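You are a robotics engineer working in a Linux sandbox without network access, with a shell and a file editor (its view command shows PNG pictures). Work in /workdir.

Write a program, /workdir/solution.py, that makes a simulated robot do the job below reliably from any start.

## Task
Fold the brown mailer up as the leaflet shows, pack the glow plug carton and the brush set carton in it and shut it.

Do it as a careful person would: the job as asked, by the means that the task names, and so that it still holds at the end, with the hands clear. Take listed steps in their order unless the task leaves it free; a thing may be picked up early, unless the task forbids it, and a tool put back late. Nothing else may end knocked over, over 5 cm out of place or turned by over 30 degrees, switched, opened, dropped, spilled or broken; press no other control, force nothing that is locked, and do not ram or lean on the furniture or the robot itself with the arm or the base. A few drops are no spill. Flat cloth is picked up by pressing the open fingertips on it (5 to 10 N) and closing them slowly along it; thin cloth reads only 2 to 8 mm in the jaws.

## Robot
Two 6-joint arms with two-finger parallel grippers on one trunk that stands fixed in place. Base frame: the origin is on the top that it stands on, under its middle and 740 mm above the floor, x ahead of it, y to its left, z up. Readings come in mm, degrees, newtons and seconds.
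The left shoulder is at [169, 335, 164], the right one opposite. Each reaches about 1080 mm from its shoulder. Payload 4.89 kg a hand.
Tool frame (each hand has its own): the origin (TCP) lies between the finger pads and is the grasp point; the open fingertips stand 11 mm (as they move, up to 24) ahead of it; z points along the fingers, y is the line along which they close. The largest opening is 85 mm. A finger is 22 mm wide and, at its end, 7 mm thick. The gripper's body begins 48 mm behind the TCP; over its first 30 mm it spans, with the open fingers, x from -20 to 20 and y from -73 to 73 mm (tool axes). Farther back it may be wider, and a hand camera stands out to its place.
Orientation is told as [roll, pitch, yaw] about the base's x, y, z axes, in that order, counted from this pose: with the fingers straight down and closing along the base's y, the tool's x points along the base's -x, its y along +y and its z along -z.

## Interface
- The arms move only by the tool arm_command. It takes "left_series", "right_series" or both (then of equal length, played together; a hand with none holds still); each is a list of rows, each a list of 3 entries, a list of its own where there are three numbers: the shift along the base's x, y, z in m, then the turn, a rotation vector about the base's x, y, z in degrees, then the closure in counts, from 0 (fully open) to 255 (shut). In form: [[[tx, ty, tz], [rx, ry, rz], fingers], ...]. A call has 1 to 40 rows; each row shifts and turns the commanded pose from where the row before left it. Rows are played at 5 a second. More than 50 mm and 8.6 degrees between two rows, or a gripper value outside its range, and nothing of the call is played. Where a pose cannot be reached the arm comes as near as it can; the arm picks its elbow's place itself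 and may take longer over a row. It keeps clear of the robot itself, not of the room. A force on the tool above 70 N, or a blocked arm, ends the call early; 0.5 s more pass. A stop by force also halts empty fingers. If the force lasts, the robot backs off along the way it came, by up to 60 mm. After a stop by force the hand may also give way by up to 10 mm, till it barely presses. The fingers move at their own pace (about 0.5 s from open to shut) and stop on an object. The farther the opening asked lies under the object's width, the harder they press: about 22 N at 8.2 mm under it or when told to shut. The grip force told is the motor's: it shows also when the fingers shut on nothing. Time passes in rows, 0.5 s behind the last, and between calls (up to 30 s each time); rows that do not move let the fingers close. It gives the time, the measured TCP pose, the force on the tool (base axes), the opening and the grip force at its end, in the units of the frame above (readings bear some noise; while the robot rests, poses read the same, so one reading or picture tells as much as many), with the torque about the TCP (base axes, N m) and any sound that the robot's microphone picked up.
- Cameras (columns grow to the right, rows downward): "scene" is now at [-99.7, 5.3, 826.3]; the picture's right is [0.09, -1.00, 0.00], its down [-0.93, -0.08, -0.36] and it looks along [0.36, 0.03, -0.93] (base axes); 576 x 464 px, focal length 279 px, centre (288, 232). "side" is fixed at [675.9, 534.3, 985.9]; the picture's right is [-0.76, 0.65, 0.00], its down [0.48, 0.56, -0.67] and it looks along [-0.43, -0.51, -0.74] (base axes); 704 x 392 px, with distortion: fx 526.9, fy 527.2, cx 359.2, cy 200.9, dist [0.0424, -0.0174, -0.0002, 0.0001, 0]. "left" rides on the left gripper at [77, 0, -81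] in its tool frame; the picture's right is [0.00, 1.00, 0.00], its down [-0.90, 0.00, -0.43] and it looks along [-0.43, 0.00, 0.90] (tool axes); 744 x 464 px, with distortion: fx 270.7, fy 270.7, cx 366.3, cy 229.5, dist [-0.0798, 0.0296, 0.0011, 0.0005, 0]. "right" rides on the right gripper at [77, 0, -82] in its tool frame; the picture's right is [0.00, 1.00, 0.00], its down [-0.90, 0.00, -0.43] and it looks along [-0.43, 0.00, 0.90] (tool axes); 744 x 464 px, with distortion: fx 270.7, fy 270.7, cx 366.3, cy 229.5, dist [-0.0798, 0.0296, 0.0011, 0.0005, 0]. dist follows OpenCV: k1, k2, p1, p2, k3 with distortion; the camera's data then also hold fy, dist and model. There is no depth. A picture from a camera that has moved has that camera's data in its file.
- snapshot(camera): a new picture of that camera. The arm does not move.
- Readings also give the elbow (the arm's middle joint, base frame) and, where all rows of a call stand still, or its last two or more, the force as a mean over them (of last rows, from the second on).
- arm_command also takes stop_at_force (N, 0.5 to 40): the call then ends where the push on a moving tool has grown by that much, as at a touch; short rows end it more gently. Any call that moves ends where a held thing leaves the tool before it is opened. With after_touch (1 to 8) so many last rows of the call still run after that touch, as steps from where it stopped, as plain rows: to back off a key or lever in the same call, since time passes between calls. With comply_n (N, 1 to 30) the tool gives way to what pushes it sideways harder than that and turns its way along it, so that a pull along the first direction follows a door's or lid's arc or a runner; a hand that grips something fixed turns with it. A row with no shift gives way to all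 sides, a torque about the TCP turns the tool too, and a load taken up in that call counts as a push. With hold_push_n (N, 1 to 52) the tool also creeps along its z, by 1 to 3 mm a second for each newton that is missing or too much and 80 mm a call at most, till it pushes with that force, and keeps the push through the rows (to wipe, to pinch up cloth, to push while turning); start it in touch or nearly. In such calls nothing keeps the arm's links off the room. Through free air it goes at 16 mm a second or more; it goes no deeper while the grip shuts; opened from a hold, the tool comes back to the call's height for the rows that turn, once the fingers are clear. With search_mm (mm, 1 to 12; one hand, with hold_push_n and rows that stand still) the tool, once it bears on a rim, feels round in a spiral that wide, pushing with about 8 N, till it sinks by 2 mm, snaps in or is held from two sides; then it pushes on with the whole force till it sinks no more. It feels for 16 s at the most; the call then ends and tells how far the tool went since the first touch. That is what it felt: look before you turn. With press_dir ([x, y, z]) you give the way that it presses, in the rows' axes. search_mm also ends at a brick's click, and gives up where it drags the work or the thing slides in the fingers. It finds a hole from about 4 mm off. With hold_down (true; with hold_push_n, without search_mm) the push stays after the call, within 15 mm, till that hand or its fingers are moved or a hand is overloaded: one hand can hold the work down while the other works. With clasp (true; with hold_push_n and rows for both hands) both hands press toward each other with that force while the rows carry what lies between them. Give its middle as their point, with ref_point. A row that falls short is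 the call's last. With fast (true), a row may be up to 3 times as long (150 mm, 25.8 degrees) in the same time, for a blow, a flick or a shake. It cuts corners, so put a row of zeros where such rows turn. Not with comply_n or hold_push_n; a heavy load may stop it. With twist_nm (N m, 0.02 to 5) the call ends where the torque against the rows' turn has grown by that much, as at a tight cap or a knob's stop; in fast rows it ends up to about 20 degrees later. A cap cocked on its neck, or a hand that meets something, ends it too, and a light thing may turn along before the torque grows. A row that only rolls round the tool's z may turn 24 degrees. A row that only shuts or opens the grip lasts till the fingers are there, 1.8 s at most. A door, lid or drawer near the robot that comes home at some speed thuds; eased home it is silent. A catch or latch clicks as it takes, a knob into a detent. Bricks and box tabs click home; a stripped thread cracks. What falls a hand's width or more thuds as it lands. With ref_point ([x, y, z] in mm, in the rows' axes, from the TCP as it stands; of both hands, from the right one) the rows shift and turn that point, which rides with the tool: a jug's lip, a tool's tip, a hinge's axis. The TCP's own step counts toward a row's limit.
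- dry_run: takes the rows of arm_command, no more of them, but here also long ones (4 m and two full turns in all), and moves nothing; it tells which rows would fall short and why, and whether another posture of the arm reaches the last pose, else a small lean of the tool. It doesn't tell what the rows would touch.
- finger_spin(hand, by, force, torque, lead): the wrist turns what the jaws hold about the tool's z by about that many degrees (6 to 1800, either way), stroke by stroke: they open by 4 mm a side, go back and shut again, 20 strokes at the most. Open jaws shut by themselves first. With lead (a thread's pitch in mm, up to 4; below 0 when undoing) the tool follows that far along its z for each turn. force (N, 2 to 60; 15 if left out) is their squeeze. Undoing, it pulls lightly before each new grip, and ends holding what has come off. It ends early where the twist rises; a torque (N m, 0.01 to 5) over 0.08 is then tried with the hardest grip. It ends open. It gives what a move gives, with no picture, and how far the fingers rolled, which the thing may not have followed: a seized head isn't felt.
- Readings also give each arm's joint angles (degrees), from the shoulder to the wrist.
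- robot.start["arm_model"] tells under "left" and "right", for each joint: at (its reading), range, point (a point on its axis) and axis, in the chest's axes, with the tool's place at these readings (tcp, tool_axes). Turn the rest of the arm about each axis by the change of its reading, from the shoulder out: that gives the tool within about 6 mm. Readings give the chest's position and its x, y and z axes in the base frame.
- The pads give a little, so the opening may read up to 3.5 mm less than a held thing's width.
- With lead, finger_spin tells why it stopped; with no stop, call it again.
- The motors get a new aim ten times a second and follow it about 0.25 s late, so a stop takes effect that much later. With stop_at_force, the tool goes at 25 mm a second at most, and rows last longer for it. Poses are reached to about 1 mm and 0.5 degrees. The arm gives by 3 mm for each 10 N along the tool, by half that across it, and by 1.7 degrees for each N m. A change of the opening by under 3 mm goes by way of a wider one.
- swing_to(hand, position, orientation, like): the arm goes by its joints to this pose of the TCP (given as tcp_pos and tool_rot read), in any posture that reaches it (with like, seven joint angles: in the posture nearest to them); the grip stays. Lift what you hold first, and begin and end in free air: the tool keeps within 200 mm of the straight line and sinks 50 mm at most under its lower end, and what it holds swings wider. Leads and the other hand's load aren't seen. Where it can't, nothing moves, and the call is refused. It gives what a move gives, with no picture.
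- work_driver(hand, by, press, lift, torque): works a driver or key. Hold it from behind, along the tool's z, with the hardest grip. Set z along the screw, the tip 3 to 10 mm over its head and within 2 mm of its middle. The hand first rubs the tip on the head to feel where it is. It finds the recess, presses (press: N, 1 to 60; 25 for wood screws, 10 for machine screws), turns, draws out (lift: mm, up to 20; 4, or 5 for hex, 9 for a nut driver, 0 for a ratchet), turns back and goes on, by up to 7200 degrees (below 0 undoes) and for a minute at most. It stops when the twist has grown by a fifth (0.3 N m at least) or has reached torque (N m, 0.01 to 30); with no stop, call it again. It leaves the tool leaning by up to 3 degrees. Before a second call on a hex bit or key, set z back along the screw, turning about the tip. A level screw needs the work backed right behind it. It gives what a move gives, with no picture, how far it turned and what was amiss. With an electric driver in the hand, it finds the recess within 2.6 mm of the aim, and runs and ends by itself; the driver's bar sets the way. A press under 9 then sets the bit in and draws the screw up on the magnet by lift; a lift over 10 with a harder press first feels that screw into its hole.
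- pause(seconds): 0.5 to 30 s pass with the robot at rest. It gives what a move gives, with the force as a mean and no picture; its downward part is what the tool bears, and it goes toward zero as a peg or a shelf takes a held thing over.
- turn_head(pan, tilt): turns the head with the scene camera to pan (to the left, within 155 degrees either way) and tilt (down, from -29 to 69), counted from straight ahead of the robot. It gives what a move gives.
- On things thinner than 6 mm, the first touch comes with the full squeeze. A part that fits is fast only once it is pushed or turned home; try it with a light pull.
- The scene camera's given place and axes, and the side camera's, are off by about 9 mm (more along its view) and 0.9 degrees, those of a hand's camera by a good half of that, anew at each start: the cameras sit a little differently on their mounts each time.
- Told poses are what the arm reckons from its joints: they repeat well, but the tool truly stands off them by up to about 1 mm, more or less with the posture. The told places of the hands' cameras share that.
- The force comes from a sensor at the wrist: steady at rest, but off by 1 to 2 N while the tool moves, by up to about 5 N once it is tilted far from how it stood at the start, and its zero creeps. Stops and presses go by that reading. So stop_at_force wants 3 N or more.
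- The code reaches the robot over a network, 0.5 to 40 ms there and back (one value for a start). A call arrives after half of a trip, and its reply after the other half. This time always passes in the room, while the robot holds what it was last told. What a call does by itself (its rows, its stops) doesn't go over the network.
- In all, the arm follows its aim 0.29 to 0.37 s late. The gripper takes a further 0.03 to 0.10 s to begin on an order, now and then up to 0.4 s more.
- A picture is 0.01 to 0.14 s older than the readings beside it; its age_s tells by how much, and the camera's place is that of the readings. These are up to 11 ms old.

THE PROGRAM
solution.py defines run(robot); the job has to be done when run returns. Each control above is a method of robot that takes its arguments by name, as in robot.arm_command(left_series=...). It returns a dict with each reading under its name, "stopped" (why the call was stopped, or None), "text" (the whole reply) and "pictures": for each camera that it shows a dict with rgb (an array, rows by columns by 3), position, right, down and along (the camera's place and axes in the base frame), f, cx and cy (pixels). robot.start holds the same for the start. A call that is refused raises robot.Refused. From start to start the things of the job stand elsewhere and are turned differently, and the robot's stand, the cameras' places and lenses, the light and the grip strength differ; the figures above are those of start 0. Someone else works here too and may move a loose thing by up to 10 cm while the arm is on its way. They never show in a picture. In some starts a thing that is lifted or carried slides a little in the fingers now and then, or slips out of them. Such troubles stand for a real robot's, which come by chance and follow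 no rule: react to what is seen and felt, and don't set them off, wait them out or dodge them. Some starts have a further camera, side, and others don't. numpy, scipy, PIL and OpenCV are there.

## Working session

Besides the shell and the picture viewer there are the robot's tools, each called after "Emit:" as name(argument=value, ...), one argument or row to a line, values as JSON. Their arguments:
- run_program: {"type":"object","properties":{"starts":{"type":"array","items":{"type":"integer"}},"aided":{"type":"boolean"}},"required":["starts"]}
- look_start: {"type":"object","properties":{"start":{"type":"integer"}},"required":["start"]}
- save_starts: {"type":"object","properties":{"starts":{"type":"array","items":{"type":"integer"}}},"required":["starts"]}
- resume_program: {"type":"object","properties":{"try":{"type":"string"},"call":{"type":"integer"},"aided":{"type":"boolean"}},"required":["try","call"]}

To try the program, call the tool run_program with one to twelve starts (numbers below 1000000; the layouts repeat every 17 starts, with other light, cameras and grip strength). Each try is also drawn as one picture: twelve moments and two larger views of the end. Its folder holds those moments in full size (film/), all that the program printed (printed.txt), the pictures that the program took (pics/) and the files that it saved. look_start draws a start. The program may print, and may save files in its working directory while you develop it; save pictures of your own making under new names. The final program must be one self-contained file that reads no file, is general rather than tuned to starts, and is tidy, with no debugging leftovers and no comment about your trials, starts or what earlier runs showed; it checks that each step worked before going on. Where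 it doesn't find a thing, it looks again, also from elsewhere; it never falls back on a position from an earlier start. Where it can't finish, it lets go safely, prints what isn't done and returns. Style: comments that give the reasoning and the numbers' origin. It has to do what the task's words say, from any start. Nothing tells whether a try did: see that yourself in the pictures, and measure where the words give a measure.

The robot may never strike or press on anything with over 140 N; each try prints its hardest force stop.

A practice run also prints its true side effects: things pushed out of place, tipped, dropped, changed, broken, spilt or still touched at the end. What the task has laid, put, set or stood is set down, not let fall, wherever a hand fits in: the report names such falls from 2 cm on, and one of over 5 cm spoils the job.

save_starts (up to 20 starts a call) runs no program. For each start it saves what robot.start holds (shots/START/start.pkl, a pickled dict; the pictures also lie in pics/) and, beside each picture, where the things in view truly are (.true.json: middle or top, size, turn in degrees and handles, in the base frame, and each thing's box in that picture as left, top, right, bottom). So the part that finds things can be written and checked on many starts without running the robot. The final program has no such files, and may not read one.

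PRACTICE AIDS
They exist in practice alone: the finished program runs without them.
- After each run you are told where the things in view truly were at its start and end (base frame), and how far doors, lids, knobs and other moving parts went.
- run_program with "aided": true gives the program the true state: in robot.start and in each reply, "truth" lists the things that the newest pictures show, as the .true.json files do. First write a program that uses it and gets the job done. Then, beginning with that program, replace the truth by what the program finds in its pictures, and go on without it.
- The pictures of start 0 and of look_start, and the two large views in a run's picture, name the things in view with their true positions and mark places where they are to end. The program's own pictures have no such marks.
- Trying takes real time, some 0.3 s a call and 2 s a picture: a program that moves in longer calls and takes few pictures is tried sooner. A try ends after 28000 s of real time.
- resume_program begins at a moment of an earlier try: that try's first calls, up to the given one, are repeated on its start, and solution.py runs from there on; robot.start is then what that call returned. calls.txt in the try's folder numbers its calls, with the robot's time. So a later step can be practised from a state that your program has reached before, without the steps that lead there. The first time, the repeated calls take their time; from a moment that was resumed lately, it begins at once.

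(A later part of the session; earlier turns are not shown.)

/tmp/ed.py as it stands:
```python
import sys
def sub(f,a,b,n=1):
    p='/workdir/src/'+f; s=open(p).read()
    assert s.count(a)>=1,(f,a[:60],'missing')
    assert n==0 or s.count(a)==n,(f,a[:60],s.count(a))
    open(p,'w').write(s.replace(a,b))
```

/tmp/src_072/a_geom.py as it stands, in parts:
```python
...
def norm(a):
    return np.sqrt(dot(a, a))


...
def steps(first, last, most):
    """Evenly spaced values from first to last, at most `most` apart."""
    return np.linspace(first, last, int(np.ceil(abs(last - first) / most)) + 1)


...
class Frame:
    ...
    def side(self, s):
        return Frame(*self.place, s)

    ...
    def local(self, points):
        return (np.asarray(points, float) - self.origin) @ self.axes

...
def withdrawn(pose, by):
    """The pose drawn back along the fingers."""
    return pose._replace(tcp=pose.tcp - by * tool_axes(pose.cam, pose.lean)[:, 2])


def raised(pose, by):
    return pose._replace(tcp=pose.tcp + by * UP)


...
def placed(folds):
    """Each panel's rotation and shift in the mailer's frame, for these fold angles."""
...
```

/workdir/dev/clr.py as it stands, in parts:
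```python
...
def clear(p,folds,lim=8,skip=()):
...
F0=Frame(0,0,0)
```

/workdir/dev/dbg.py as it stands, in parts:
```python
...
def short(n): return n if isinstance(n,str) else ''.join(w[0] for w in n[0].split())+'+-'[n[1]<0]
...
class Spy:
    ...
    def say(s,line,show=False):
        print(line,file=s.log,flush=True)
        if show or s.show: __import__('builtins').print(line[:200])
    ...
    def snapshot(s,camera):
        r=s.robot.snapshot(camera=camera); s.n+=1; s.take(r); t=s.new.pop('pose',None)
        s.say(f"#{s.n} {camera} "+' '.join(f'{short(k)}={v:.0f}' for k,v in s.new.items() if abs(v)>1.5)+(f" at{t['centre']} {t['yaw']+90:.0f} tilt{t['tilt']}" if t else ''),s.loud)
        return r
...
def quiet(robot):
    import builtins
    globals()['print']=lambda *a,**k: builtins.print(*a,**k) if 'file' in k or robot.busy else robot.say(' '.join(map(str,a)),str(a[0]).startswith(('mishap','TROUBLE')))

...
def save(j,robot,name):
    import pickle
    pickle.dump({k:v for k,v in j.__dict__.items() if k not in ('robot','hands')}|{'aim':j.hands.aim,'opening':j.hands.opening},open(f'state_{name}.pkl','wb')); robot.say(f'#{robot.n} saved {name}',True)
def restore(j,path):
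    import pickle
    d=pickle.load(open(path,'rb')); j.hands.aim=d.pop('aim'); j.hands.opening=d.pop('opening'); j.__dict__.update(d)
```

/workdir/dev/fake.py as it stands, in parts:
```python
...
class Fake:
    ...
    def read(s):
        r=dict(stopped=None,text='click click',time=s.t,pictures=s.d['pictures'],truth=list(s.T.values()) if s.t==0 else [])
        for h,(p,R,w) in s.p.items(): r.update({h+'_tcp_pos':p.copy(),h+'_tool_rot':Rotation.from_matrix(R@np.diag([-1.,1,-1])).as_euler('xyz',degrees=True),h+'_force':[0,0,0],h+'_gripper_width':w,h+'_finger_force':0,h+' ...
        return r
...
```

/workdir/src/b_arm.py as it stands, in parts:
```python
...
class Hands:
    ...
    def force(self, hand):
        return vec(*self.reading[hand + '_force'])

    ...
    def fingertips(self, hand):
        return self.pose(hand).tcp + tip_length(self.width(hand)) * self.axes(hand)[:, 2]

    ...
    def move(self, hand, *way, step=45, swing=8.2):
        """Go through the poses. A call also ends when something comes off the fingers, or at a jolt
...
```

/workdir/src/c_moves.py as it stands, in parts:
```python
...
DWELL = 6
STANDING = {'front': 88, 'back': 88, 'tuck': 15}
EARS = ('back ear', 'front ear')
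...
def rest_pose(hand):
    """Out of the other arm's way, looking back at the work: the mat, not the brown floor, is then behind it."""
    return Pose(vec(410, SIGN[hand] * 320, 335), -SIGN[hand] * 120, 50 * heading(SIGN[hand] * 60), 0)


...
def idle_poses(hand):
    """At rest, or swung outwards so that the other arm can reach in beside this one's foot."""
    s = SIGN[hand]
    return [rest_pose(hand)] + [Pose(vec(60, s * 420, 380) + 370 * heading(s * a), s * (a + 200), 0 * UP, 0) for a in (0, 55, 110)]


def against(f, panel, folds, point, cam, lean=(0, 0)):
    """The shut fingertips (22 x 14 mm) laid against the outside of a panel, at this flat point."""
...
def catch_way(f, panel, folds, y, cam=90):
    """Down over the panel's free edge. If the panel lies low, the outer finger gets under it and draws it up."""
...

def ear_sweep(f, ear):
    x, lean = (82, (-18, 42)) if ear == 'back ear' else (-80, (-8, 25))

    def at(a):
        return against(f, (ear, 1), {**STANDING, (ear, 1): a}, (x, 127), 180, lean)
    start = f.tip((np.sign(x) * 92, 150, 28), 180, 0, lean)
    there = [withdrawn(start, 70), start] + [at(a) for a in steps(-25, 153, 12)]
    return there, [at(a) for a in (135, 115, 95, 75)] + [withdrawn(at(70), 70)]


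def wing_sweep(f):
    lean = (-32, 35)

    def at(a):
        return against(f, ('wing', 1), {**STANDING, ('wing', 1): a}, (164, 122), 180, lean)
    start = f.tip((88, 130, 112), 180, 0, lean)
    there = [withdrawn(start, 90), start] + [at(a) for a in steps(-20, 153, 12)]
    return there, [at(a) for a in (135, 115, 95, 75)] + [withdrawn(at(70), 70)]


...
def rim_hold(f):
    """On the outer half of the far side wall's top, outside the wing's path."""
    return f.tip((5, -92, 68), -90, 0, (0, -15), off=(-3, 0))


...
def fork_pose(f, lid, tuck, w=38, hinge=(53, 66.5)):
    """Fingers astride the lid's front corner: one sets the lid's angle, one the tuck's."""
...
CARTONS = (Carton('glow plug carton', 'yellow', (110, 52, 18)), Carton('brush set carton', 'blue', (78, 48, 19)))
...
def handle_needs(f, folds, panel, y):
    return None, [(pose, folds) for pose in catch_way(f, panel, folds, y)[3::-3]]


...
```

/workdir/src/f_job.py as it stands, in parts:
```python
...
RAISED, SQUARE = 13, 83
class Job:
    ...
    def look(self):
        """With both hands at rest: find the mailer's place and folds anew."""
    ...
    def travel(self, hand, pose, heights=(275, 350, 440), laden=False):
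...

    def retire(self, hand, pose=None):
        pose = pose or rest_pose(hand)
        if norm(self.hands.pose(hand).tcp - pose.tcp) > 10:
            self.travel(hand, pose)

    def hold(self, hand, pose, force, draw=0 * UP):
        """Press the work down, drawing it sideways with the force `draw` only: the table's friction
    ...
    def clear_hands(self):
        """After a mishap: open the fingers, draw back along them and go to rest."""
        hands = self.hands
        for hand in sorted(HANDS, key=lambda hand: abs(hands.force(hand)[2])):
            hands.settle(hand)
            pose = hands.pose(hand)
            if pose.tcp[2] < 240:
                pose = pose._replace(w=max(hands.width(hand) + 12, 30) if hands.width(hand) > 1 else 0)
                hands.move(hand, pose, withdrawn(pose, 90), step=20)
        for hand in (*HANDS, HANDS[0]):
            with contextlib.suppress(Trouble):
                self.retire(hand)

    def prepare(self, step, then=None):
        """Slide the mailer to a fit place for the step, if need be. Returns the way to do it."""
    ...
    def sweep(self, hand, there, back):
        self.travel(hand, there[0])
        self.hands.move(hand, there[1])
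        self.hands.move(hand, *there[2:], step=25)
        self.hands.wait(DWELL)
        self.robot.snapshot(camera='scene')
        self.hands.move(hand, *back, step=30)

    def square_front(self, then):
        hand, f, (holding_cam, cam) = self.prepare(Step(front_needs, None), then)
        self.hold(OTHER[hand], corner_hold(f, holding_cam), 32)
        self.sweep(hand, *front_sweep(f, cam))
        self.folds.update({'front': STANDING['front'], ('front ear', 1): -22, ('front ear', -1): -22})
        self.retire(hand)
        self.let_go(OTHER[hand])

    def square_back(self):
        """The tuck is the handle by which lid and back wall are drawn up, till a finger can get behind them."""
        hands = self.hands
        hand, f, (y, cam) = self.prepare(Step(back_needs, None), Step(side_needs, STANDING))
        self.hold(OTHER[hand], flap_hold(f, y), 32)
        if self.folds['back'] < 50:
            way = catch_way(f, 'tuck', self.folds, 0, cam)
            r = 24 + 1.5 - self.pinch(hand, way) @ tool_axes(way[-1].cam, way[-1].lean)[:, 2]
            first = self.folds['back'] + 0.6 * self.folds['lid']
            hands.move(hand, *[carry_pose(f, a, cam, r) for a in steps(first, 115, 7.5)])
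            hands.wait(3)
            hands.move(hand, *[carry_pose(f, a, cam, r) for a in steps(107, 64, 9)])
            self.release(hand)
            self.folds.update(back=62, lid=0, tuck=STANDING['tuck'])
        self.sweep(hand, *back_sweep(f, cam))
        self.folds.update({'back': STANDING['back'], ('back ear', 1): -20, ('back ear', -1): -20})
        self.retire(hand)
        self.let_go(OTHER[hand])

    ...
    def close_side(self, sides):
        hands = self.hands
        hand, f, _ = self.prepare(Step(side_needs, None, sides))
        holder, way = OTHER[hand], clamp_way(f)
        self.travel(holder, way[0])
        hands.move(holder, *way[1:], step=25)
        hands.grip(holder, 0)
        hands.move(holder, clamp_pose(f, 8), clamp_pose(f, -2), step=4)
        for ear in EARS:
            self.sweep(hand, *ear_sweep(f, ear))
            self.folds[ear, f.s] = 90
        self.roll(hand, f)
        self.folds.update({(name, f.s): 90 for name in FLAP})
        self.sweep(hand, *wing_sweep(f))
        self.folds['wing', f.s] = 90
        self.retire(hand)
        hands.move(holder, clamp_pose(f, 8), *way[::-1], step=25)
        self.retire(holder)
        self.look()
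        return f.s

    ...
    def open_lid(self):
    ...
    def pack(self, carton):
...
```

```bash
cd /workdir; cat > /tmp/e3.py <<'E'
from ed import sub
s=open('/workdir/src/c_moves.py').read()
a=s.index('def ear_sweep'); b=s.index('def wing_sweep')
sub('c_moves.py',s[a:b],'''def ear_sweep(f, ear, first=-35):
    """Squaring the walls has bent the ears outwards, the back one to behind the wing, so for that one
    the hand lies low at first."""
    def at(a):
        x, lean = (80, (np.interp(a, (-30, 30), (0, -18)), np.interp(a, (-20, 45), (55, 42)))) if ear == 'back ear' else (-80, (-8, 25))
        return against(f, (ear, 1), {**STANDING, (ear, 1): a}, (x, np.interp(a, (-35, 20), (134, 127))), 180, lean)
    there = [at(a) for a in steps(first - 18, 153, 12)]
    return [withdrawn(there[0], 70), *there], [at(a) for a in (135, 115, 95, 75)] + [withdrawn(at(70), 70)]


''')
sub('c_moves.py',"STANDING = {'front': 88, 'back': 88, 'tuck': 15}","STANDING = {'front': 90, 'back': 91, 'tuck': 15}")
sub('c_moves.py',"catch_way(f, panel, folds, y)[3::-3]]","catch_way(f, panel, folds, y)[3::-3]] + [(withdrawn(catch_way(f, panel, folds, y)[-1], 70), folds)]")
sub('f_job.py','''            self.sweep(hand, *ear_sweep(f, ear))
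''','''            if self.folds[ear, f.s] < SQUARE:
                self.sweep(hand, *ear_sweep(f, ear, self.folds[ear, f.s]))
''')
sub('f_job.py',"('front ear', 1): -22, ('front ear', -1): -22","('front ear', 1): -32, ('front ear', -1): -32")
sub('f_job.py',"('back ear', 1): -20, ('back ear', -1): -20","('back ear', 1): -34, ('back ear', -1): -34")
sub('f_job.py','''        for hand in (*HANDS, HANDS[0]):
            with contextlib.suppress(Trouble):
                self.retire(hand)
''','''        # An arm that has come too near the other is only let go on when that one has made room.
        for i, hand in itertools.product((0, 0, 2, 0), HANDS):
            with contextlib.suppress(Trouble):
                if not all(map(self.resting, HANDS)):
                    self.retire(hand, idle_poses(hand)[i])
''')
sub('f_job.py','''    def retire(self, hand, pose=None):
        pose = pose or rest_pose(hand)
        if norm(self.hands.pose(hand).tcp - pose.tcp) > 10:
            self.travel(hand, pose)
''','''    def resting(self, hand, pose=None):
        return norm(self.hands.pose(hand).tcp - (pose or rest_pose(hand)).tcp) < 10

    def retire(self, hand, pose=None):
        if not self.resting(hand, pose):
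            self.travel(hand, pose or rest_pose(hand))
''')
sub('f_job.py','''                hands.move(hand, pose, withdrawn(pose, 90), step=20)
''','''                with contextlib.suppress(Trouble):
                    hands.move(hand, pose, withdrawn(pose, 90), step=20)
''')
E
cd /tmp && python3 e3.py; cd /workdir; cat > /tmp/c.py <<'E'
import sys; sys.path.insert(0,'/workdir/dev')
from clr import *
base={'front':90,'back':92,'tuck':15,**{(e,s):-35 for e in EARS for s in (1,-1)}}
for ear in EARS:
    there=ear_sweep(F0,ear)[0]; A=steps(-53,153,12)
    for t in (40,20): print('in',clear(withdrawn(there[1],t),base,12))
    for a,p in list(zip(A,there[1:]))[:8]: print(round(a),withdrawn(p,-24).tcp,clear(p,{**base,(ear,1):max(a,-35)},12))
E
python3 /tmp/c.py
cat > solution.py <<'E'
import sys; sys.path.insert(0,'/workdir/dev')
from dbg import *
def run(robot):
    robot=Spy(robot); quiet(robot); j=Job(robot)
    restore(j,'/workdir/runs/074_start0/state_walls.pkl')
    try:
        s=j.close_side((1,-1)); save(j,robot,'side1'); j.close_side((-s,)); save(j,robot,'side2')
        j.open_lid(); j.look(); save(j,robot,'open')
        for c in CARTONS: j.pack(c); j.look()
        save(j,robot,'packed')
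    except Trouble as e: print('TROUBLE',e)
E
```

```text
in pad-be+:10
in pad-be+:9
-53 [102.6  99.7  28.1] link-be+:6 pad-be+:8
-42 [ 98.9 109.3  28.1] link-be+:3 pad-be+:5
-30 [ 92.3 117.8  28. ] link-be+:1 pad-be+:2
-19 [ 83.7 123.9  27.8] link-be+:1 pad-be+:1
-7 [ 73.8 128.   27.6] pad-be+:1 link-be+:2
4 [ 64.7 129.7  27.5] pad-be+:0 link-be+:2
16 [ 56.1 129.5  27.3] pad-be+:0 link-be+:3
27 [ 48.2 128.9  27.2] pad-be+:0 link-be+:4
in 
in 
-53 [-101.5  101.9   27.2] link-fe+:7
-42 [-97.4 111.1  27.2] link-fe+:4 pad-fe+:5
-30 [-90.7 119.1  27.2] pad-fe+:0 link-fe+:4
-19 [-81.8 124.8  27.2] pad-fe+:0 link-fe+:4
-7 [-72.7 128.3  27.2] pad-fe+:0 link-fe+:3
4 [-63.4 129.7  27.2] pad-fe+:0 link-fe+:3
16 [-55.9 129.5  27.2] pad-fe+:0 link-fe+:4
27 [-48.  128.7  27.2] pad-fe+:0 link-fe+:5
```

Emit:
resume_program(
  try="074_start0",
  call=246,
  aided=true,
)

```text
start 0: the program ran to its end; ended at 769 s after 197 calls; force stops 0; side effects: none; picture: runs/075_start0/film.png
truly, at the start (base frame, mm): brown mailer middle [277.0, 49.0, 2.0], turned 80.0 degrees; glow plug carton middle [171.0, -321.0, 9.0], turned -67.0 degrees; brown mailer inside top [273.0, 49.0, 3.0], turned 80.0 degrees; brush set carton middle [103.0, 297.0, 10.0], turned 42.0 degrees; brown mailer left front ear middle [340.0, -76.0, 2.0], turned to -0.0 degrees (shut 90.0, open 0.0); brown mailer front wall middle [362.0, 33.0, 2.0], turned to 0.0 degrees (shut 90.0, open 0.0); brown mailer left outer wall middle [254.0, -73.0, 2.0], turned to -0.0 degrees (shut 90.0, open 0.0)
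truly, at the end (base frame, mm): brown mailer middle [271.0, -109.0, 2.0], turned -112.0 degrees; glow plug carton middle [270.0, -107.0, 12.0], turned -113.0 degrees; brown mailer inside top [275.0, -111.0, 3.0], turned -112.0 degrees; brush set carton middle [270.0, -107.0, 31.0], turned 67.0 degrees; brown mailer tuck flap middle [356.0, -143.0, 182.0], turned to 63.8 degrees (shut 90.0, open 0.0); brown mailer right lid wing middle [298.0, -207.0, 124.0], turned to 86.4 degrees (shut 90.0, open 0.0); brown mailer lid middle [348.0, -140.0, 112.0], turned to -26.1 degrees (shut 90.0, open 0.0); brown mailer left lid wing middle [359.0, -57.0, 124.0], turned to 86.0 degrees (shut 90.0, open 0.0); brown mailer right wall top middle [238.0, -190.0, 67.0], turned to 88.2 degrees (shut 90.0, open 0.0); brown mailer right back ear middle [268.0, -202.0, 34.0], turned to 89.5 degrees (shut 90.0, open 0.0); brown mailer back wall middle [323.0, -130.0, 34.0], turned to 87.2 degrees (shut 90.0, open 0.0); brown mailer right outer wall middle [237.0, -193.0, 34.0], turned to 89.6 degrees (shut 90.0, open 0.0); brown mailer right inner wall middle [240.0, -187.0, 35.0], turned to 91.2 degrees (shut 90.0, open 0.0); brown mailer right front ear middle [210.0, -179.0, 33.0], turned to 89.5 degrees (shut 90.0, open 0.0); brown mailer left wall top middle [304.0, -28.0, 67.0], turned to 87.2 degrees (shut 90.0, open 0.0); brown mailer left back ear middle [334.0, -40.0, 34.0], turned to 89.5 degrees (shut 90.0, open 0.0)
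truly, parts that move: brown mailer left front ear turns from 90 (shut) to 0 (open) degrees: -0 at the start, -63 to 156.1 on the way, 89.5 at the end; brown mailer front wall turns from 90 (shut) to 0 (open) degrees: 0 at the start, 0 to 156.4 on the way, 90.2 at the end; brown mailer left outer wall turns from 90 (shut) to 0 (open) degrees: -0 at the start, -0.6 to 90.3 on the way, 89.6 at the end; brown mailer right inner wall turns from 90 (shut) to 0 (open) degrees: 0 at the start, 0 to 109.1 on the way, 91.2 at the end; brown mailer right wall top turns from 90 (shut) to 0 (open) degrees: 0 at the start, 0 to 99.3 on the way, 88.2 at the end; brown mailer right front ear turns from 90 (shut) to 0 (open) degrees: -0 at the start, -63 to 152.5 on the way, 89.5 at the end; brown mailer right outer wall turns from 90 (shut) to 0 (open) degrees: -0 at the start, -0 to 90.3 on the way, 89.6 at the end; brown mailer right back ear turns from 90 (shut) to 0 (open) degrees: 0 at the start, -65.5 to 148.8 on the way, 89.5 at the end
#32 478s r5 tip[ 33.3 -87.1  22.3] F[-1.5 -0.3 23.6] w9.6 oF[ 2.2  1.6 19.7] el145 j7 -24 heard: click, click
#50 saved side1
#93 604s l5 tip[30.6 87.1 23.8] F[ 0.8  5.2 27.4] w9.6 oF[-0.5 -1.5 19.6] el135 j7 28 heard: click, click
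#111 saved side2
#137 saved open
#197 saved packed
```

```bash
cd /workdir; tail -2 runs/075_start0/calls.txt; head -2 runs/075_start0/calls.txt; grep -v dry_run runs/075_start0/log.txt | cut -c1-150 | awk '/saved side2/{f=1} f' | grep -v -E "^#[0-9]+ (left|right) " | head -52; grep -E "look|needs|slide" runs/075_start0/log.txt | head -8 | cut -c1-220
```

```text
442 768.7 s snapshot
443 768.7 s snapshot
1 1.1 s turn_head
2 1.1 s snapshot
#111 saved side2
open_needs Way(margin=np.float64(25.0), hand='right', s=-1, option=(25,)) [ 266.2 -108.5  -21.4]
#113 645s l26 tip[  5.2 119.9 164.9] F[1.  0.5 0.7] w0.0 oF[ 1.  -0.4 -1.8] el119 j7 -77 
#114 scene w+=86 t+=87 tuck=12 o+=90 i+=92 be+=90 fe+=90 back=91 front=90 w-=86 t-=88 at[268.0, -109.0, 2.0] -21 tilt0
#116 648s l5 tip[ 4.8 99.1 82.4] F[0.6 0.3 1. ] w0.0 oF[ 1.  -0.6 -1.7] el124 j7 -74 
#117 650s l5 tip[ 5.  94.4 67.4] F[-0.4  0.6  5.1] w0.0 oF[ 0.8  0.6 -1.7] el125 j7 -73 
#118 652s l5 tip[ 5.1 94.1 67.2] F[-2.2  0.9  9.9] w0.0 oF[ 1.2  0.3 -1.2] el125 j7 -73 
#119 653s l5 tip[ 5.1 94.4 67.1] F[ 0.9  0.7 14.6] w0.0 oF[ 1.3  0.6 -1.1] el125 j7 -73 
#120 655s l5 tip[ 5.1 93.8 66.9] F[-3.   1.1 22.9] w0.0 oF[ 1.3  0.5 -1. ] el125 j7 -73 
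#121 656s l4 tip[ 5.1 94.  66.9] F[-1.4  0.9 22.5] w0.0 oF[ 1.2  0.5 -1.4] el125 j7 -73 
#123 661s r20 tip[ 29.6 -25.8 259. ] F[ 0.6 -0.8  0. ] w38.0 oF[-1.2  1.1 22.3] el121 j7 -32 
#124 664s r9 tip[ 43.8 -25.7 196.1] F[-0.2 -1.1  2.8] w3.2 oF[-0.9  0.6 22.3] el129 j7 -34 
#125 667s r10 tip[131.3 -26.1 133.7] F[ 4.6 -0.4  7.1] w3.2 oF[ 1.2  0.8 21.6] el145 j7 -36 
#126 pause {'seconds': 6}
#127 scene t+=87 tuck=110 o+=90 i+=92 be+=90 lid=-57 fe+=90 w-=86 w+=86 back=86 front=90 be-=89 at[268.0, -108.0, 2.0] -21 tilt0
#128 676s r7 tip[ 89.6 -27.  179.5] F[2.2 0.  2.8] w3.2 oF[ 0.6  1.5 21.6] el138 j7 -30 
#129 678s r5 tip[ 47.  -26.4 236.1] F[-1.   0.8  0.1] w30.0 oF[ 0.5  1.5 22. ] el131 j7 -22 
#131 683s r21 tip[ 194.6 -135.2  320.9] F[ 0.3  0.2 -1.5] w0.0 oF[ 0.6  1.  21.8] el99 j7 24 
#132 684s l3 tip[  5.5 120.2 163.6] F[-0.1 -0.1 -0.4] w0.0 oF[ 0.6 -0.3 -1.4] el120 j7 -77 
#134 690s l26 tip[-23.1 433.8 320.1] F[-0.2  1.4 -2.2] w0.0 oF[ 1.4  0.6 -1.6] el99 j7 24 
#135 scene tuck=64 w-=86 lid=-25 w+=86 t-=88 be-=90 back=87 o-=90 i-=91 fe-=90 t+=87 be+=90 at[268.0, -108.0, 2.0] -21 tilt0
#137 look front=90 back=86 lid=-23 tuck=63 fe+=81/90 be+=89 w+=53/86 o+=89 t+=89 i+=90 fe-=84/90 be-=90 w-=86 o-=89 t-=85/88 i-=90 at[ 266. -108.  -22
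#137 saved open
grasp glow plug carton [348.2 532.5  32.8] left [ 410. -320.  335.] (180, 0) 25.0
#139 696s l10 tip[-155.2  626.2   58.2] F[0.7 0.3 1.3] w76.0 oF[ 0.5 -0.8 -1.8] el147 j7 -14 
hover [348.2 532.5  32.8] [339.6 550.1  60.7]
#143 699s l13 tip[-23.5 432.8 319.9] F[ 0.   1.9 -2.3] w0.0 oF[ 1.6 -0.7 -1.1] el99 j7 24 
#144 scene tuck=64 w-=86 lid=-25 w+=86 t-=88 be-=90 back=87 o-=90 i-=91 fe-=90 t+=87 be+=90 front=90 at[268.0, -108.0, 2.0] -21 tilt0
grasp glow plug carton [328.1 518.8  68.8] left [ 410. -320.  335.] (0, 0) 22.5
#148 706s l25 tip[-168.   606.5   58.7] F[0.8 0.2 0.8] w76.4 oF[ 0.6 -0.6 -1.6] el150 j7 -159 
hover [328.1 518.8  68.8] [338.3 551.4  60.1]
#152 712s l28 tip[-23.4 432.6 319. ] F[ 0.3  1.9 -2.2] w0.0 oF[ 0.8 -0.2 -1.3] el99 j7 24 
#153 scene tuck=64 w-=86 lid=-25 w+=86 t-=88 be-=90 back=87 o-=90 i-=91 fe-=90 t+=87 be+=90 front=90 at[268.0, -108.0, 2.0] -21 tilt0
grasp glow plug carton [329.7 516.2  61.4] left [ 410. -320.  335.] (0, 0) 22.5
#157 719s l26 tip[-166.6  604.4   58.1] F[0.8 0.1 1.4] w75.6 oF[ 1.2 -0.3 -1.8] el150 j7 -166 
hover [329.7 516.2  61.4] [338.6 550.7  59.1]
#160 720s l1 tip[-170.   639.3   43. ] F[ 1.  -0.5  0.8] w75.6 oF[ 1.4 -0.3 -1.1] el149 j7 -172 
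#161 722s l6 tip[-169.9  639.8   13.5] F[ 0.3 -0.4  0.7] w75.6 oF[ 0.9 -0.7 -1.7] el151 j7 -171 
#162 724s l1 tip[-169.9  639.8    7.6] F[ 0.5 -0.2  0.7] w52.0 oF[ 0.6 -0.7 -1.5] el151 j7 -172 
#163 724s l1 tip[-170.5  638.9   52.2] F[ 1.3  0.6 -1. ] w52.0 oF[ 0.7 -0.4 -1.1] el148 j7 -172 
#165 730s l26 tip[-46.1   1.   96.9] F[ 0.4  0.6 -0.7] w52.0 oF[ 1.1 -0.3 -1.2] el111 j7 126 
#166 732s l6 tip[-0.7  0.5 51.9] F[ 0.8  0.3 -0.4] w52.0 oF[ 0.8 -0.3 -1.8] el109 j7 123 
#167 734s l9 tip[-0.8  0.1 21.9] F[0.3 0.9 3.3] w52.0 oF[ 0.4 -0.1 -1.6] el110 j7 123 stopped in row 9 (left hand): the force on the tool changed by a
touch True
#168 scene front=90 back=87 i+=92 i-=91 t+=87 o+=90 t-=88 o-=90 fe+=90 fe-=90 be+=90 be-=90 lid=-26 at[268.0, -108.0, 2.0] -21 tilt0
#169 735s l1 tip[-0.8  0.1 23.5] F[1.1 0.2 0.7] w59.6 oF[ 0.8  0.1 -1.3] el110 j7 123 
#170 737s l4 tip[-3.1  0.  98.5] F[ 1.  -0.1  0.4] w59.6 oF[ 0.8 -0.9 -1.1] el106 j7 124 
#173 741s l16 tip[-33.7 431.5 320.8] F[-0.2  1.  -1.7] w0.0 oF[ 0.9 -0.7 -1.2] el99 j7 24 
#174 scene tuck=64 w-=86 lid=-26 w+=86 t-=88 be-=90 back=87 o-=90 i-=91 fe-=90 t+=87 be+=90 front=90 at[271.0, -109.0, 2.0] -22 tilt0
#176 look front=90 back=86 lid=-24 tuck=63 fe+=80/90 be+=81/90 w+=53/86 o+=89 t+=87 i+=90 fe-=84/90 be-=84/90 w-=86 o-=89 t-=85/88 i-=90 at[ 269. -109
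grasp brush set carton [ 337.9 -555.6  -69.1] right [410. 320. 335.] (180, 0) 25.0
#178 746s r10 tip[ 228.1 -388.4   57.4] F[ 0.3 -0.7  0.9] w71.6 oF[ 0.2  1.2 -2.1] el147 j7 17 
side_needs Way(margin=np.float64(22.367920008624367), hand='right', s=-1, option=()) [267.5  15.8  59.2]
#50 look front=88 back=91 tuck=12 fe+=-30 be+=-31 fe-=90 be-=90 w-=83/87 o-=89 t-=90 i-=90 at[267.  15.  59.] err[-1.3  0.9] -0.7
slide Way(margin=np.float64(25.0), hand='left', s=1, option=(26,)) [[267.0, 15.0, 59.0], [270.0, -108.0, -20.0]]
#61 look front=89 back=90 tuck=14 fe+=-32 be+=-30 fe-=90 be-=90 w-=86 o-=89 t-=88 i-=90 at[ 266. -108.  -21.] err[-1.9 -0.6] -0.8
side_needs Way(margin=np.float64(24.842225480163762), hand='left', s=1, option=()) [ 266.  -107.9  -20.8]
#111 look front=90 back=91 tuck=12 fe+=88 be+=90 w+=35/86 o+=89 t+=89 i+=90 fe-=90 be-=90 w-=85 o-=89 t-=86 i-=90 at[ 266. -109.  -21.] err[-1.9 -0.2] -0.4
open_needs Way(margin=np.float64(25.0), hand='right', s=-1, option=(25,)) [ 266.2 -108.5  -21.4]
#137 look front=90 back=86 lid=-23 tuck=63 fe+=81/90 be+=89 w+=53/86 o+=89 t+=89 i+=90 fe-=84/90 be-=90 w-=86 o-=89 t-=85/88 i-=90 at[ 266. -108.  -22.] err[-2.4 -0.6] -0.8
```

```bash
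cd /workdir; cat > solution.py <<'E'
import sys; sys.path.insert(0,'/workdir/dev')
from dbg import *
def run(robot):
    robot=Spy(robot); quiet(robot); j=Job(robot); hands=j.hands
    restore(j,'/workdir/runs/075_start0/state_packed.pkl')
    def st(tag):
        robot.snapshot(camera='scene'); robot.say(tag+' '+' '.join(f'{short(k)}={v:.1f}' for k,v in robot.new.items() if k in ('back','lid','tuck','front',('wing',1),('wing',-1)))+f' F{hands.force(hand)@f.axes} tip{robot.f.side(1).local(hands.fingertips(hand))}',True)
    try:
        hand,f,_=j.prepare(Step(shut_needs,None))
        j.hold(OTHER[hand],rim_hold(f),22)
        def at(a): return against(f,'lid',{'back':87,'lid':a},(207,0),90,(25,0))
        j.travel(hand,withdrawn(at(-38),60)); hands.move(hand,*[at(a) for a in steps(-38,38,8)],step=20); st('pushed')
        hands.move(hand,at(20),at(0),at(-8),withdrawn(at(-8),70)); st('released')
        H=(57,66.5)
        way=[fork_pose(f,*a,hinge=H) for a in ((5,100),(15,108),(30,112),(45,114),(56,114),(64,110),(72,104),(79,98))]
        hands.move(hand,withdrawn(way[0],70))
        save(j,robot,'fork')
        for i,p in enumerate(way): hands.move(hand,p,step=15); st(f'fork{i}')
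        save(j,robot,'in')
    except Trouble as e: print('TROUBLE',e)
E
```

```text
(no output)
```

Emit:
resume_program(
  try="075_start0",
  call=443,
  aided=true,
)

```text
start 0: the program ran to its end; ended at 798 s after 33 calls; force stops 0; side effects: post box lid is still touched; post box left roll is still touched; glow plug carton was let fall 2 cm into its place; picture: runs/076_start0/film.png
truly, at the start (base frame, mm): brown mailer middle [277.0, 49.0, 2.0], turned 80.0 degrees; glow plug carton middle [171.0, -321.0, 9.0], turned -67.0 degrees; brown mailer inside top [273.0, 49.0, 3.0], turned 80.0 degrees; brush set carton middle [103.0, 297.0, 10.0], turned 42.0 degrees; brown mailer left front ear middle [340.0, -76.0, 2.0], turned to -0.0 degrees (shut 90.0, open 0.0); brown mailer front wall middle [362.0, 33.0, 2.0], turned to 0.0 degrees (shut 90.0, open 0.0); brown mailer left outer wall middle [254.0, -73.0, 2.0], turned to -0.0 degrees (shut 90.0, open 0.0)
truly, at the end (base frame, mm): glow plug carton middle [321.0, 558.0, 9.0], turned 55.0 degrees; brush set carton middle [273.0, -108.0, 13.0], turned 69.0 degrees; brown mailer left wall top middle [299.0, -29.0, 67.0], turned to 87.4 degrees (shut 90.0, open 0.0); brown mailer left lid wing middle [301.0, -38.0, 53.0], turned to 89.0 degrees (shut 90.0, open 0.0); brown mailer lid middle [278.0, -114.0, 76.0], turned to 85.1 degrees (shut 90.0, open 0.0); brown mailer tuck flap middle [213.0, -91.0, 63.0], turned to 63.4 degrees (shut 90.0, open 0.0); brown mailer left outer wall middle [300.0, -26.0, 34.0], turned to 90.1 degrees (shut 90.0, open 0.0); brown mailer left inner wall middle [298.0, -33.0, 35.0], turned to 92.0 degrees (shut 90.0, open 0.0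); brown mailer left back ear middle [331.0, -40.0, 35.0], turned to 89.7 degrees (shut 90.0, open 0.0); brown mailer left front ear middle [271.0, -19.0, 32.0], turned to 90.0 degrees (shut 90.0, open 0.0); brown mailer front wall middle [219.0, -93.0, 34.0], turned to 90.4 degrees (shut 90.0, open 0.0); brown mailer right wall top middle [239.0, -194.0, 67.0], turned to 88.2 degrees (shut 90.0, open 0.0); brown mailer right lid wing middle [246.0, -188.0, 53.0], turned to 88.8 degrees (shut 90.0, open 0.0); brown mailer back wall middle [323.0, -131.0, 34.0], turned to 83.7 degrees (shut 90.0, open 0.0); brown mailer right inner wall middle [240.0, -190.0, 35.0], turned to 91.2 degrees (shut 90.0, open 0.0); brown mailer right front ear middle [211.0, -183.0, 32.0], turned to 89.5 degrees (shut 90.0, open 0.0)
truly, parts that move: brown mailer left front ear turns from 90 (shut) to 0 (open) degrees: -0 at the start, -33 to 155.2 on the way, 90 at the end; brown mailer front wall turns from 90 (shut) to 0 (open) degrees: 0 at the start, 0 to 91 on the way, 90.4 at the end; brown mailer left outer wall turns from 90 (shut) to 0 (open) degrees: -0 at the start, -0.1 to 90.4 on the way, 90.1 at the end; brown mailer tuck flap turns from 90 (shut) to 0 (open) degrees: 12.5 at the start, 11.8 to 109.1 on the way, 63.4 at the end; brown mailer lid turns from 90 (shut) to 0 (open) degrees: 1.6 at the start, -55.1 to 85.1 on the way, 85.1 at the end; brown mailer left lid wing turns from 90 (shut) to 0 (open) degrees: 0.1 at the start, 0.1 to 146.7 on the way, 89 at the end; brown mailer right lid wing turns from 90 (shut) to 0 (open) degrees: 0.1 at the start, 0.1 to 150 on the way, 88.8 at the end; brown mailer right front ear turns from 90 (shut) to 0 (open) degrees: -32.9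 at the start, -32.9 to 152.5 on the way, 89.5 at the end
pushed w+=87.0 lid=28.9 tuck=50.9 w-=86.6 back=91.2 front=90.4 F[ 2.6 -0.1 -0.7] tip[ 13.9   2.1 141.3]
released w+=85.0 lid=14.0 back=91.2 front=90.4 tuck=51.6 w-=86.6 F[ 0.7  0.3 -0.7] tip[114.5   1.4 214. ]
#17 saved fork
fork0 w+=85.0 tuck=72.0 lid=16.7 w-=86.6 back=91.0 front=90.4 F[-1.9  3.1  8.4] tip[ 34.8   2.2 159.2]
fork1 w+=87.4 tuck=85.3 lid=33.9 w-=86.6 back=86.1 front=90.4 F[-4.5  2.5 10.5] tip[ 21.4   2.  149.5]
fork2 w+=88.7 tuck=85.4 lid=51.8 w-=88.1 back=83.6 front=90.4 F[-7.7  7.5  9.3] tip[  3.3   1.9 133.8]
fork3 w+=88.9 lid=66.0 tuck=82.0 w-=88.4 front=90.4 back=83.6 F[-6.9  5.3  5.1] tip[-12.7   1.6 116.3]
fork4 w+=89.1 lid=75.1 tuck=79.1 front=90.4 w-=88.6 back=83.6 F[-6.4  4.6  4.2] tip[-19.5   2.5 103.5]
fork5 w+=89.0 lid=78.3 tuck=71.2 front=90.4 w-=88.7 back=83.6 F[-2.7  1.5  2.7] tip[-23.3   3.5  95.6]
fork6 w+=89.0 lid=81.1 tuck=68.8 front=90.4 w-=88.8 back=83.7 F[-0.4  1.2  2.1] tip[-27.    4.1  87.7]
fork7 w+=89.0 lid=85.1 tuck=63.5 front=90.4 w-=88.8 back=83.7 F[-0.2  0.9  3.4] tip[-29.3   3.8  81.1]
#33 saved in
```

```bash
cd /workdir; cat > solution.py <<'E'
import sys; sys.path.insert(0,'/workdir/dev')
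from dbg import *
def run(robot):
    robot=Spy(robot); quiet(robot); j=Job(robot); hands=j.hands
    restore(j,'/workdir/runs/075_start0/state_packed.pkl')
    def st(tag):
        robot.snapshot(camera='scene'); robot.say(tag+' '+' '.join(f'{k[0]}={robot.new.get(k,np.nan):.1f}' for k in ('back','lid','tuck','front'))+f' F{hands.force(hand)@f.axes} tip{robot.f.side(1).local(hands.fingertips(hand))}',True)
    try:
        hand,f,_=j.prepare(Step(shut_needs,None)); st('start')
        j.hold(OTHER[hand],rim_hold(f),22)
        def at(a): return against(f,'lid',{'back':89,'lid':a},(207,0),180,(25,0))
        j.travel(hand,withdrawn(at(-38),60)); hands.move(hand,*[at(a) for a in steps(-38,55,8)],step=20); st('pushed')
        hands.move(hand,at(35),at(15),at(5),withdrawn(at(5),50)); st('released')
        def tk(lid,tuck,r=45,out=0):
            R,t=placed({'back':89,'lid':lid,'tuck':tuck})['tuck']
            return f.tip(R@vec(224+r,25,-out)+t,180,0,(np.interp(lid+tuck,(70,130,165),(24,0,-10)),0),off=(-11,0))
        l0,t0=robot.folds['lid'],robot.folds['tuck']
        hands.move(hand,raised(hands.aim[hand],30),tk(l0,t0,out=45),tk(l0,t0,out=8))
        for i,a in enumerate(((l0+6,t0+20),(42,95),(50,105),(58,106),(64,105),(68,103))): hands.move(hand,tk(*a),step=10); st(f'tuck{a}')
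        hands.move(hand,tk(68,103,38,15),raised(tk(68,103,38,15),65)); st('free')
        def top(a,dx=0,dz=0):
            R,t=placed({'back':89,'lid':a})['lid']
            return f.tip(R@vec(212,0,0)+t+vec(dx,0,dz),180,0,(8,0),off=(-11,0))
        save(j,robot,'in')
        hands.move(hand,top(55))
        for a in (70,78,84,88,91,94): hands.move(hand,top(a),step=5); st(f'press{a}')
        hands.move(hand,top(94,-6),step=2); st('drag')
        hands.move(hand,top(94,-6,40),step=5); st('up')
    except Trouble as e: print('TROUBLE',e)
E
```

```text
(no output)
```

Emit:
resume_program(
  try="075_start0",
  call=443,
  aided=true,
)

```text
start 0: the program ran to its end; ended at 810 s after 49 calls; force stops 0; side effects: post box left roll is still touched; post box flap is still touched; glow plug carton was let fall 2 cm into its place; picture: runs/077_start0/film.png
truly, at the start (base frame, mm): brown mailer middle [277.0, 49.0, 2.0], turned 80.0 degrees; glow plug carton middle [171.0, -321.0, 9.0], turned -67.0 degrees; brown mailer inside top [273.0, 49.0, 3.0], turned 80.0 degrees; brush set carton middle [103.0, 297.0, 10.0], turned 42.0 degrees; brown mailer left front ear middle [340.0, -76.0, 2.0], turned to -0.0 degrees (shut 90.0, open 0.0); brown mailer front wall middle [362.0, 33.0, 2.0], turned to 0.0 degrees (shut 90.0, open 0.0); brown mailer left outer wall middle [254.0, -73.0, 2.0], turned to -0.0 degrees (shut 90.0, open 0.0)
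truly, at the end (base frame, mm): brown mailer middle [266.0, -110.0, 2.0], turned -112.0 degrees; glow plug carton middle [321.0, 558.0, 9.0], turned 55.0 degrees; brown mailer inside top [270.0, -111.0, 3.0], turned -112.0 degrees; brush set carton middle [270.0, -107.0, 13.0], turned 67.0 degrees; brown mailer left wall top middle [298.0, -29.0, 67.0], turned to 87.5 degrees (shut 90.0, open 0.0); brown mailer left lid wing middle [314.0, -41.0, 112.0], turned to 84.9 degrees (shut 90.0, open 0.0); brown mailer left outer wall middle [300.0, -26.0, 34.0], turned to 90.4 degrees (shut 90.0, open 0.0); brown mailer left inner wall middle [297.0, -32.0, 35.0], turned to 91.9 degrees (shut 90.0, open 0.0); brown mailer tuck flap middle [267.0, -110.0, 163.0], turned to 86.4 degrees (shut 90.0, open 0.0); brown mailer left front ear middle [270.0, -17.0, 33.0], turned to 90.0 degrees (shut 90.0, open 0.0); brown mailer lid middle [305.0, -125.0, 118.0], turned to 13.5 degrees (shut 90.0, open 0.0); brown mailer front wall middle [215.0, -90.0, 34.0], turned to 88.6 degrees (shut 90.0, open 0.0); brown mailer right lid wing middle [254.0, -192.0, 112.0], turned to 86.8 degrees (shut 90.0, open 0.0); brown mailer right wall top middle [234.0, -191.0, 67.0], turned to 88.2 degrees (shut 90.0, open 0.0); brown mailer back wall middle [317.0, -130.0, 34.0], turned to 89.9 degrees (shut 90.0, open 0.0); brown mailer right front ear middle [205.0, -180.0, 33.0], turned to 89.5 degrees (shut 90.0, open 0.0)
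truly, parts that move: brown mailer left front ear turns from 90 (shut) to 0 (open) degrees: -0 at the start, -0 to 90 on the way, 90 at the end; brown mailer front wall turns from 90 (shut) to 0 (open) degrees: 0 at the start, 0 to 90.4 on the way, 88.6 at the end; brown mailer left outer wall turns from 90 (shut) to 0 (open) degrees: -0 at the start, -0 to 90.4 on the way, 90.4 at the end; brown mailer tuck flap turns from 90 (shut) to 0 (open) degrees: 63.4 at the start, 54.9 to 120.3 on the way, 86.4 at the end; brown mailer right lid wing turns from 90 (shut) to 0 (open) degrees: 86.6 at the start, 86.6 to 88.2 on the way, 86.8 at the end; brown mailer lid turns from 90 (shut) to 0 (open) degrees: -23.9 at the start, -23.9 to 50.5 on the way, 13.5 at the end; brown mailer left lid wing turns from 90 (shut) to 0 (open) degrees: 84.9 at the start, 84.9 to 88.9 on the way, 84.9 at the end; brown mailer right wall top turns from 90 (shut) to 0 (open) degrees: 88.2 at the start, 88.2 to 88.2 on the way, 88.2 at the end
start b=85.5 l=-23.9 t=63.4 f=90.4 F[-0.1  0.3 -1.7] tip[ 198.  -129.6  318.7]
pushed b=91.2 l=50.5 t=54.9 f=90.4 F[ 2.5 -0.1  0.8] tip[-10.3   2.6 121.1]
released b=91.2 l=20.9 t=54.9 f=90.4 F[-0.   0.8 -0.7] tip[ 83.8   1.4 200.7]
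tuck(26.9, 74.9) b=91.2 l=25.8 t=74.0 f=90.4 F[-0.1  0.3  1.3] tip[-43.1 -21.9 156. ]
tuck(42, 95) b=91.2 l=41.2 t=97.9 f=90.4 F[-1.9  0.2  2.3] tip[-54.7 -21.5 114.7]
tuck(50, 105) b=91.2 l=48.4 t=109.5 f=90.4 F[-2.6 -0.6  1.9] tip[-54.3 -21.8  94.7]
tuck(58, 106) b=91.2 l=47.6 t=113.6 f=90.4 F[-1.6  0.3  1.6] tip[-55.6 -21.9  79.1]
tuck(64, 105) b=91.1 l=21.3 t=65.2 f=90.4 F[-0.2  1.2  1.1] tip[-57.2 -21.5  67.9]
tuck(68, 103) b=91.1 l=21.3 t=65.2 f=90.0 F[ 1.6  2.  12.5] tip[-58.4 -21.5  65.5]
free b=91.1 l=21.3 t=65.2 f=88.6 F[-0.2  0.4 -0.1] tip[-72.8 -22.1 135.3]
#32 saved in
press70 b=90.0 l=14.7 t=107.2 f=88.6 F[-0.6  1.8  0.9] tip[-39.5   2.8 102.1]
press78 b=89.9 l=20.6 t=111.8 f=88.6 F[-1.4 -0.1  1.7] tip[-43.5   3.2  90.5]
press84 b=89.9 l=24.3 t=116.0 f=88.6 F[-0.9  1.4  2.1] tip[-45.1   3.6  81. ]
press88 b=89.9 l=24.1 t=117.4 f=88.6 F[-1.7  0.4  1.5] tip[-46.3   3.3  74.3]
press91 b=89.9 l=24.1 t=118.8 f=88.6 F[-0.6 -0.7  1.3] tip[-46.4   3.5  69.9]
press94 b=89.9 l=24.1 t=120.3 f=88.6 F[-1.4  2.2  1.3] tip[-46.5   3.4  64.7]
drag b=89.9 l=23.8 t=114.6 f=88.6 F[0.4 0.4 1.4] tip[-52.1   3.5  64.2]
up b=89.9 l=13.5 t=86.4 f=88.6 F[-0.7  0.1  0.3] tip[-52.3   3.4 104.1]
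```

```bash
cd /workdir; ls; ls src dev; wc -l src/*.py; cat solution.py; ls runs | tail -20
```

```text
dev
pics
runs
shots
solution.py
src
start0
dev:
__pycache__
chain.py
clr.py
colours.py
dbg.py
dry.py
fake.py
feas.py
geo.py
last.sh
lib.py
lib_old.py
m.py
maps.py
off.py
pk.py
plan.py
plan_view.py
search.py
tail.sh
track.py
vis.py

src:
a_geom.py
b_arm.py
c_moves.py
d_see.py
e_plan.py
f_job.py
  177 src/a_geom.py
  188 src/b_arm.py
  293 src/c_moves.py
  315 src/d_see.py
  290 src/e_plan.py
  484 src/f_job.py
 1747 total
import sys; sys.path.insert(0,'/workdir/dev')
from dbg import *
def run(robot):
    robot=Spy(robot); quiet(robot); j=Job(robot); hands=j.hands
    restore(j,'/workdir/runs/075_start0/state_packed.pkl')
    def st(tag):
        robot.snapshot(camera='scene'); robot.say(tag+' '+' '.join(f'{k[0]}={robot.new.get(k,np.nan):.1f}' for k in ('back','lid','tuck','front'))+f' F{hands.force(hand)@f.axes} tip{robot.f.side(1).local(hands.fingertips(hand))}',True)
    try:
        hand,f,_=j.prepare(Step(shut_needs,None)); st('start')
        j.hold(OTHER[hand],rim_hold(f),22)
        def at(a): return against(f,'lid',{'back':89,'lid':a},(207,0),180,(25,0))
        j.travel(hand,withdrawn(at(-38),60)); hands.move(hand,*[at(a) for a in steps(-38,55,8)],step=20); st('pushed')
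        hands.move(hand,at(35),at(15),at(5),withdrawn(at(5),50)); st('released')
        def tk(lid,tuck,r=45,out=0):
            R,t=placed({'back':89,'lid':lid,'tuck':tuck})['tuck']
            return f.tip(R@vec(224+r,25,-out)+t,180,0,(np.interp(lid+tuck,(70,130,165),(24,0,-10)),0),off=(-11,0))
        l0,t0=robot.folds['lid'],robot.folds['tuck']
        hands.move(hand,raised(hands.aim[hand],30),tk(l0,t0,out=45),tk(l0,t0,out=8))
        for i,a in enumerate(((l0+6,t0+20),(42,95),(50,105),(58,106),(64,105),(68,103))): hands.move(hand,tk(*a),step=10); st(f'tuck{a}')
        hands.move(hand,tk(68,103,38,15),raised(tk(68,103,38,15),65)); st('free')
        def top(a,dx=0,dz=0):
            R,t=placed({'back':89,'lid':a})['lid']
            return f.tip(R@vec(212,0,0)+t+vec(dx,0,dz),180,0,(8,0),off=(-11,0))
        save(j,robot,'in')
        hands.move(hand,top(55))
        for a in (70,78,84,88,91,94): hands.move(hand,top(a),step=5); st(f'press{a}')
        hands.move(hand,top(94,-6),step=2); st('drag')
        hands.move(hand,top(94,-6,40),step=5); st('up')
    except Trouble as e: print('TROUBLE',e)
071_start2
071_start3
071_start5
071_start6
071_start7
071_start8
071_start9
072_start12
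072_start4
073_start0
073_start12
073_start14
073_start4
074_start0
074_start12
074_start14
074_start4
075_start0
076_start0
077_start0
```

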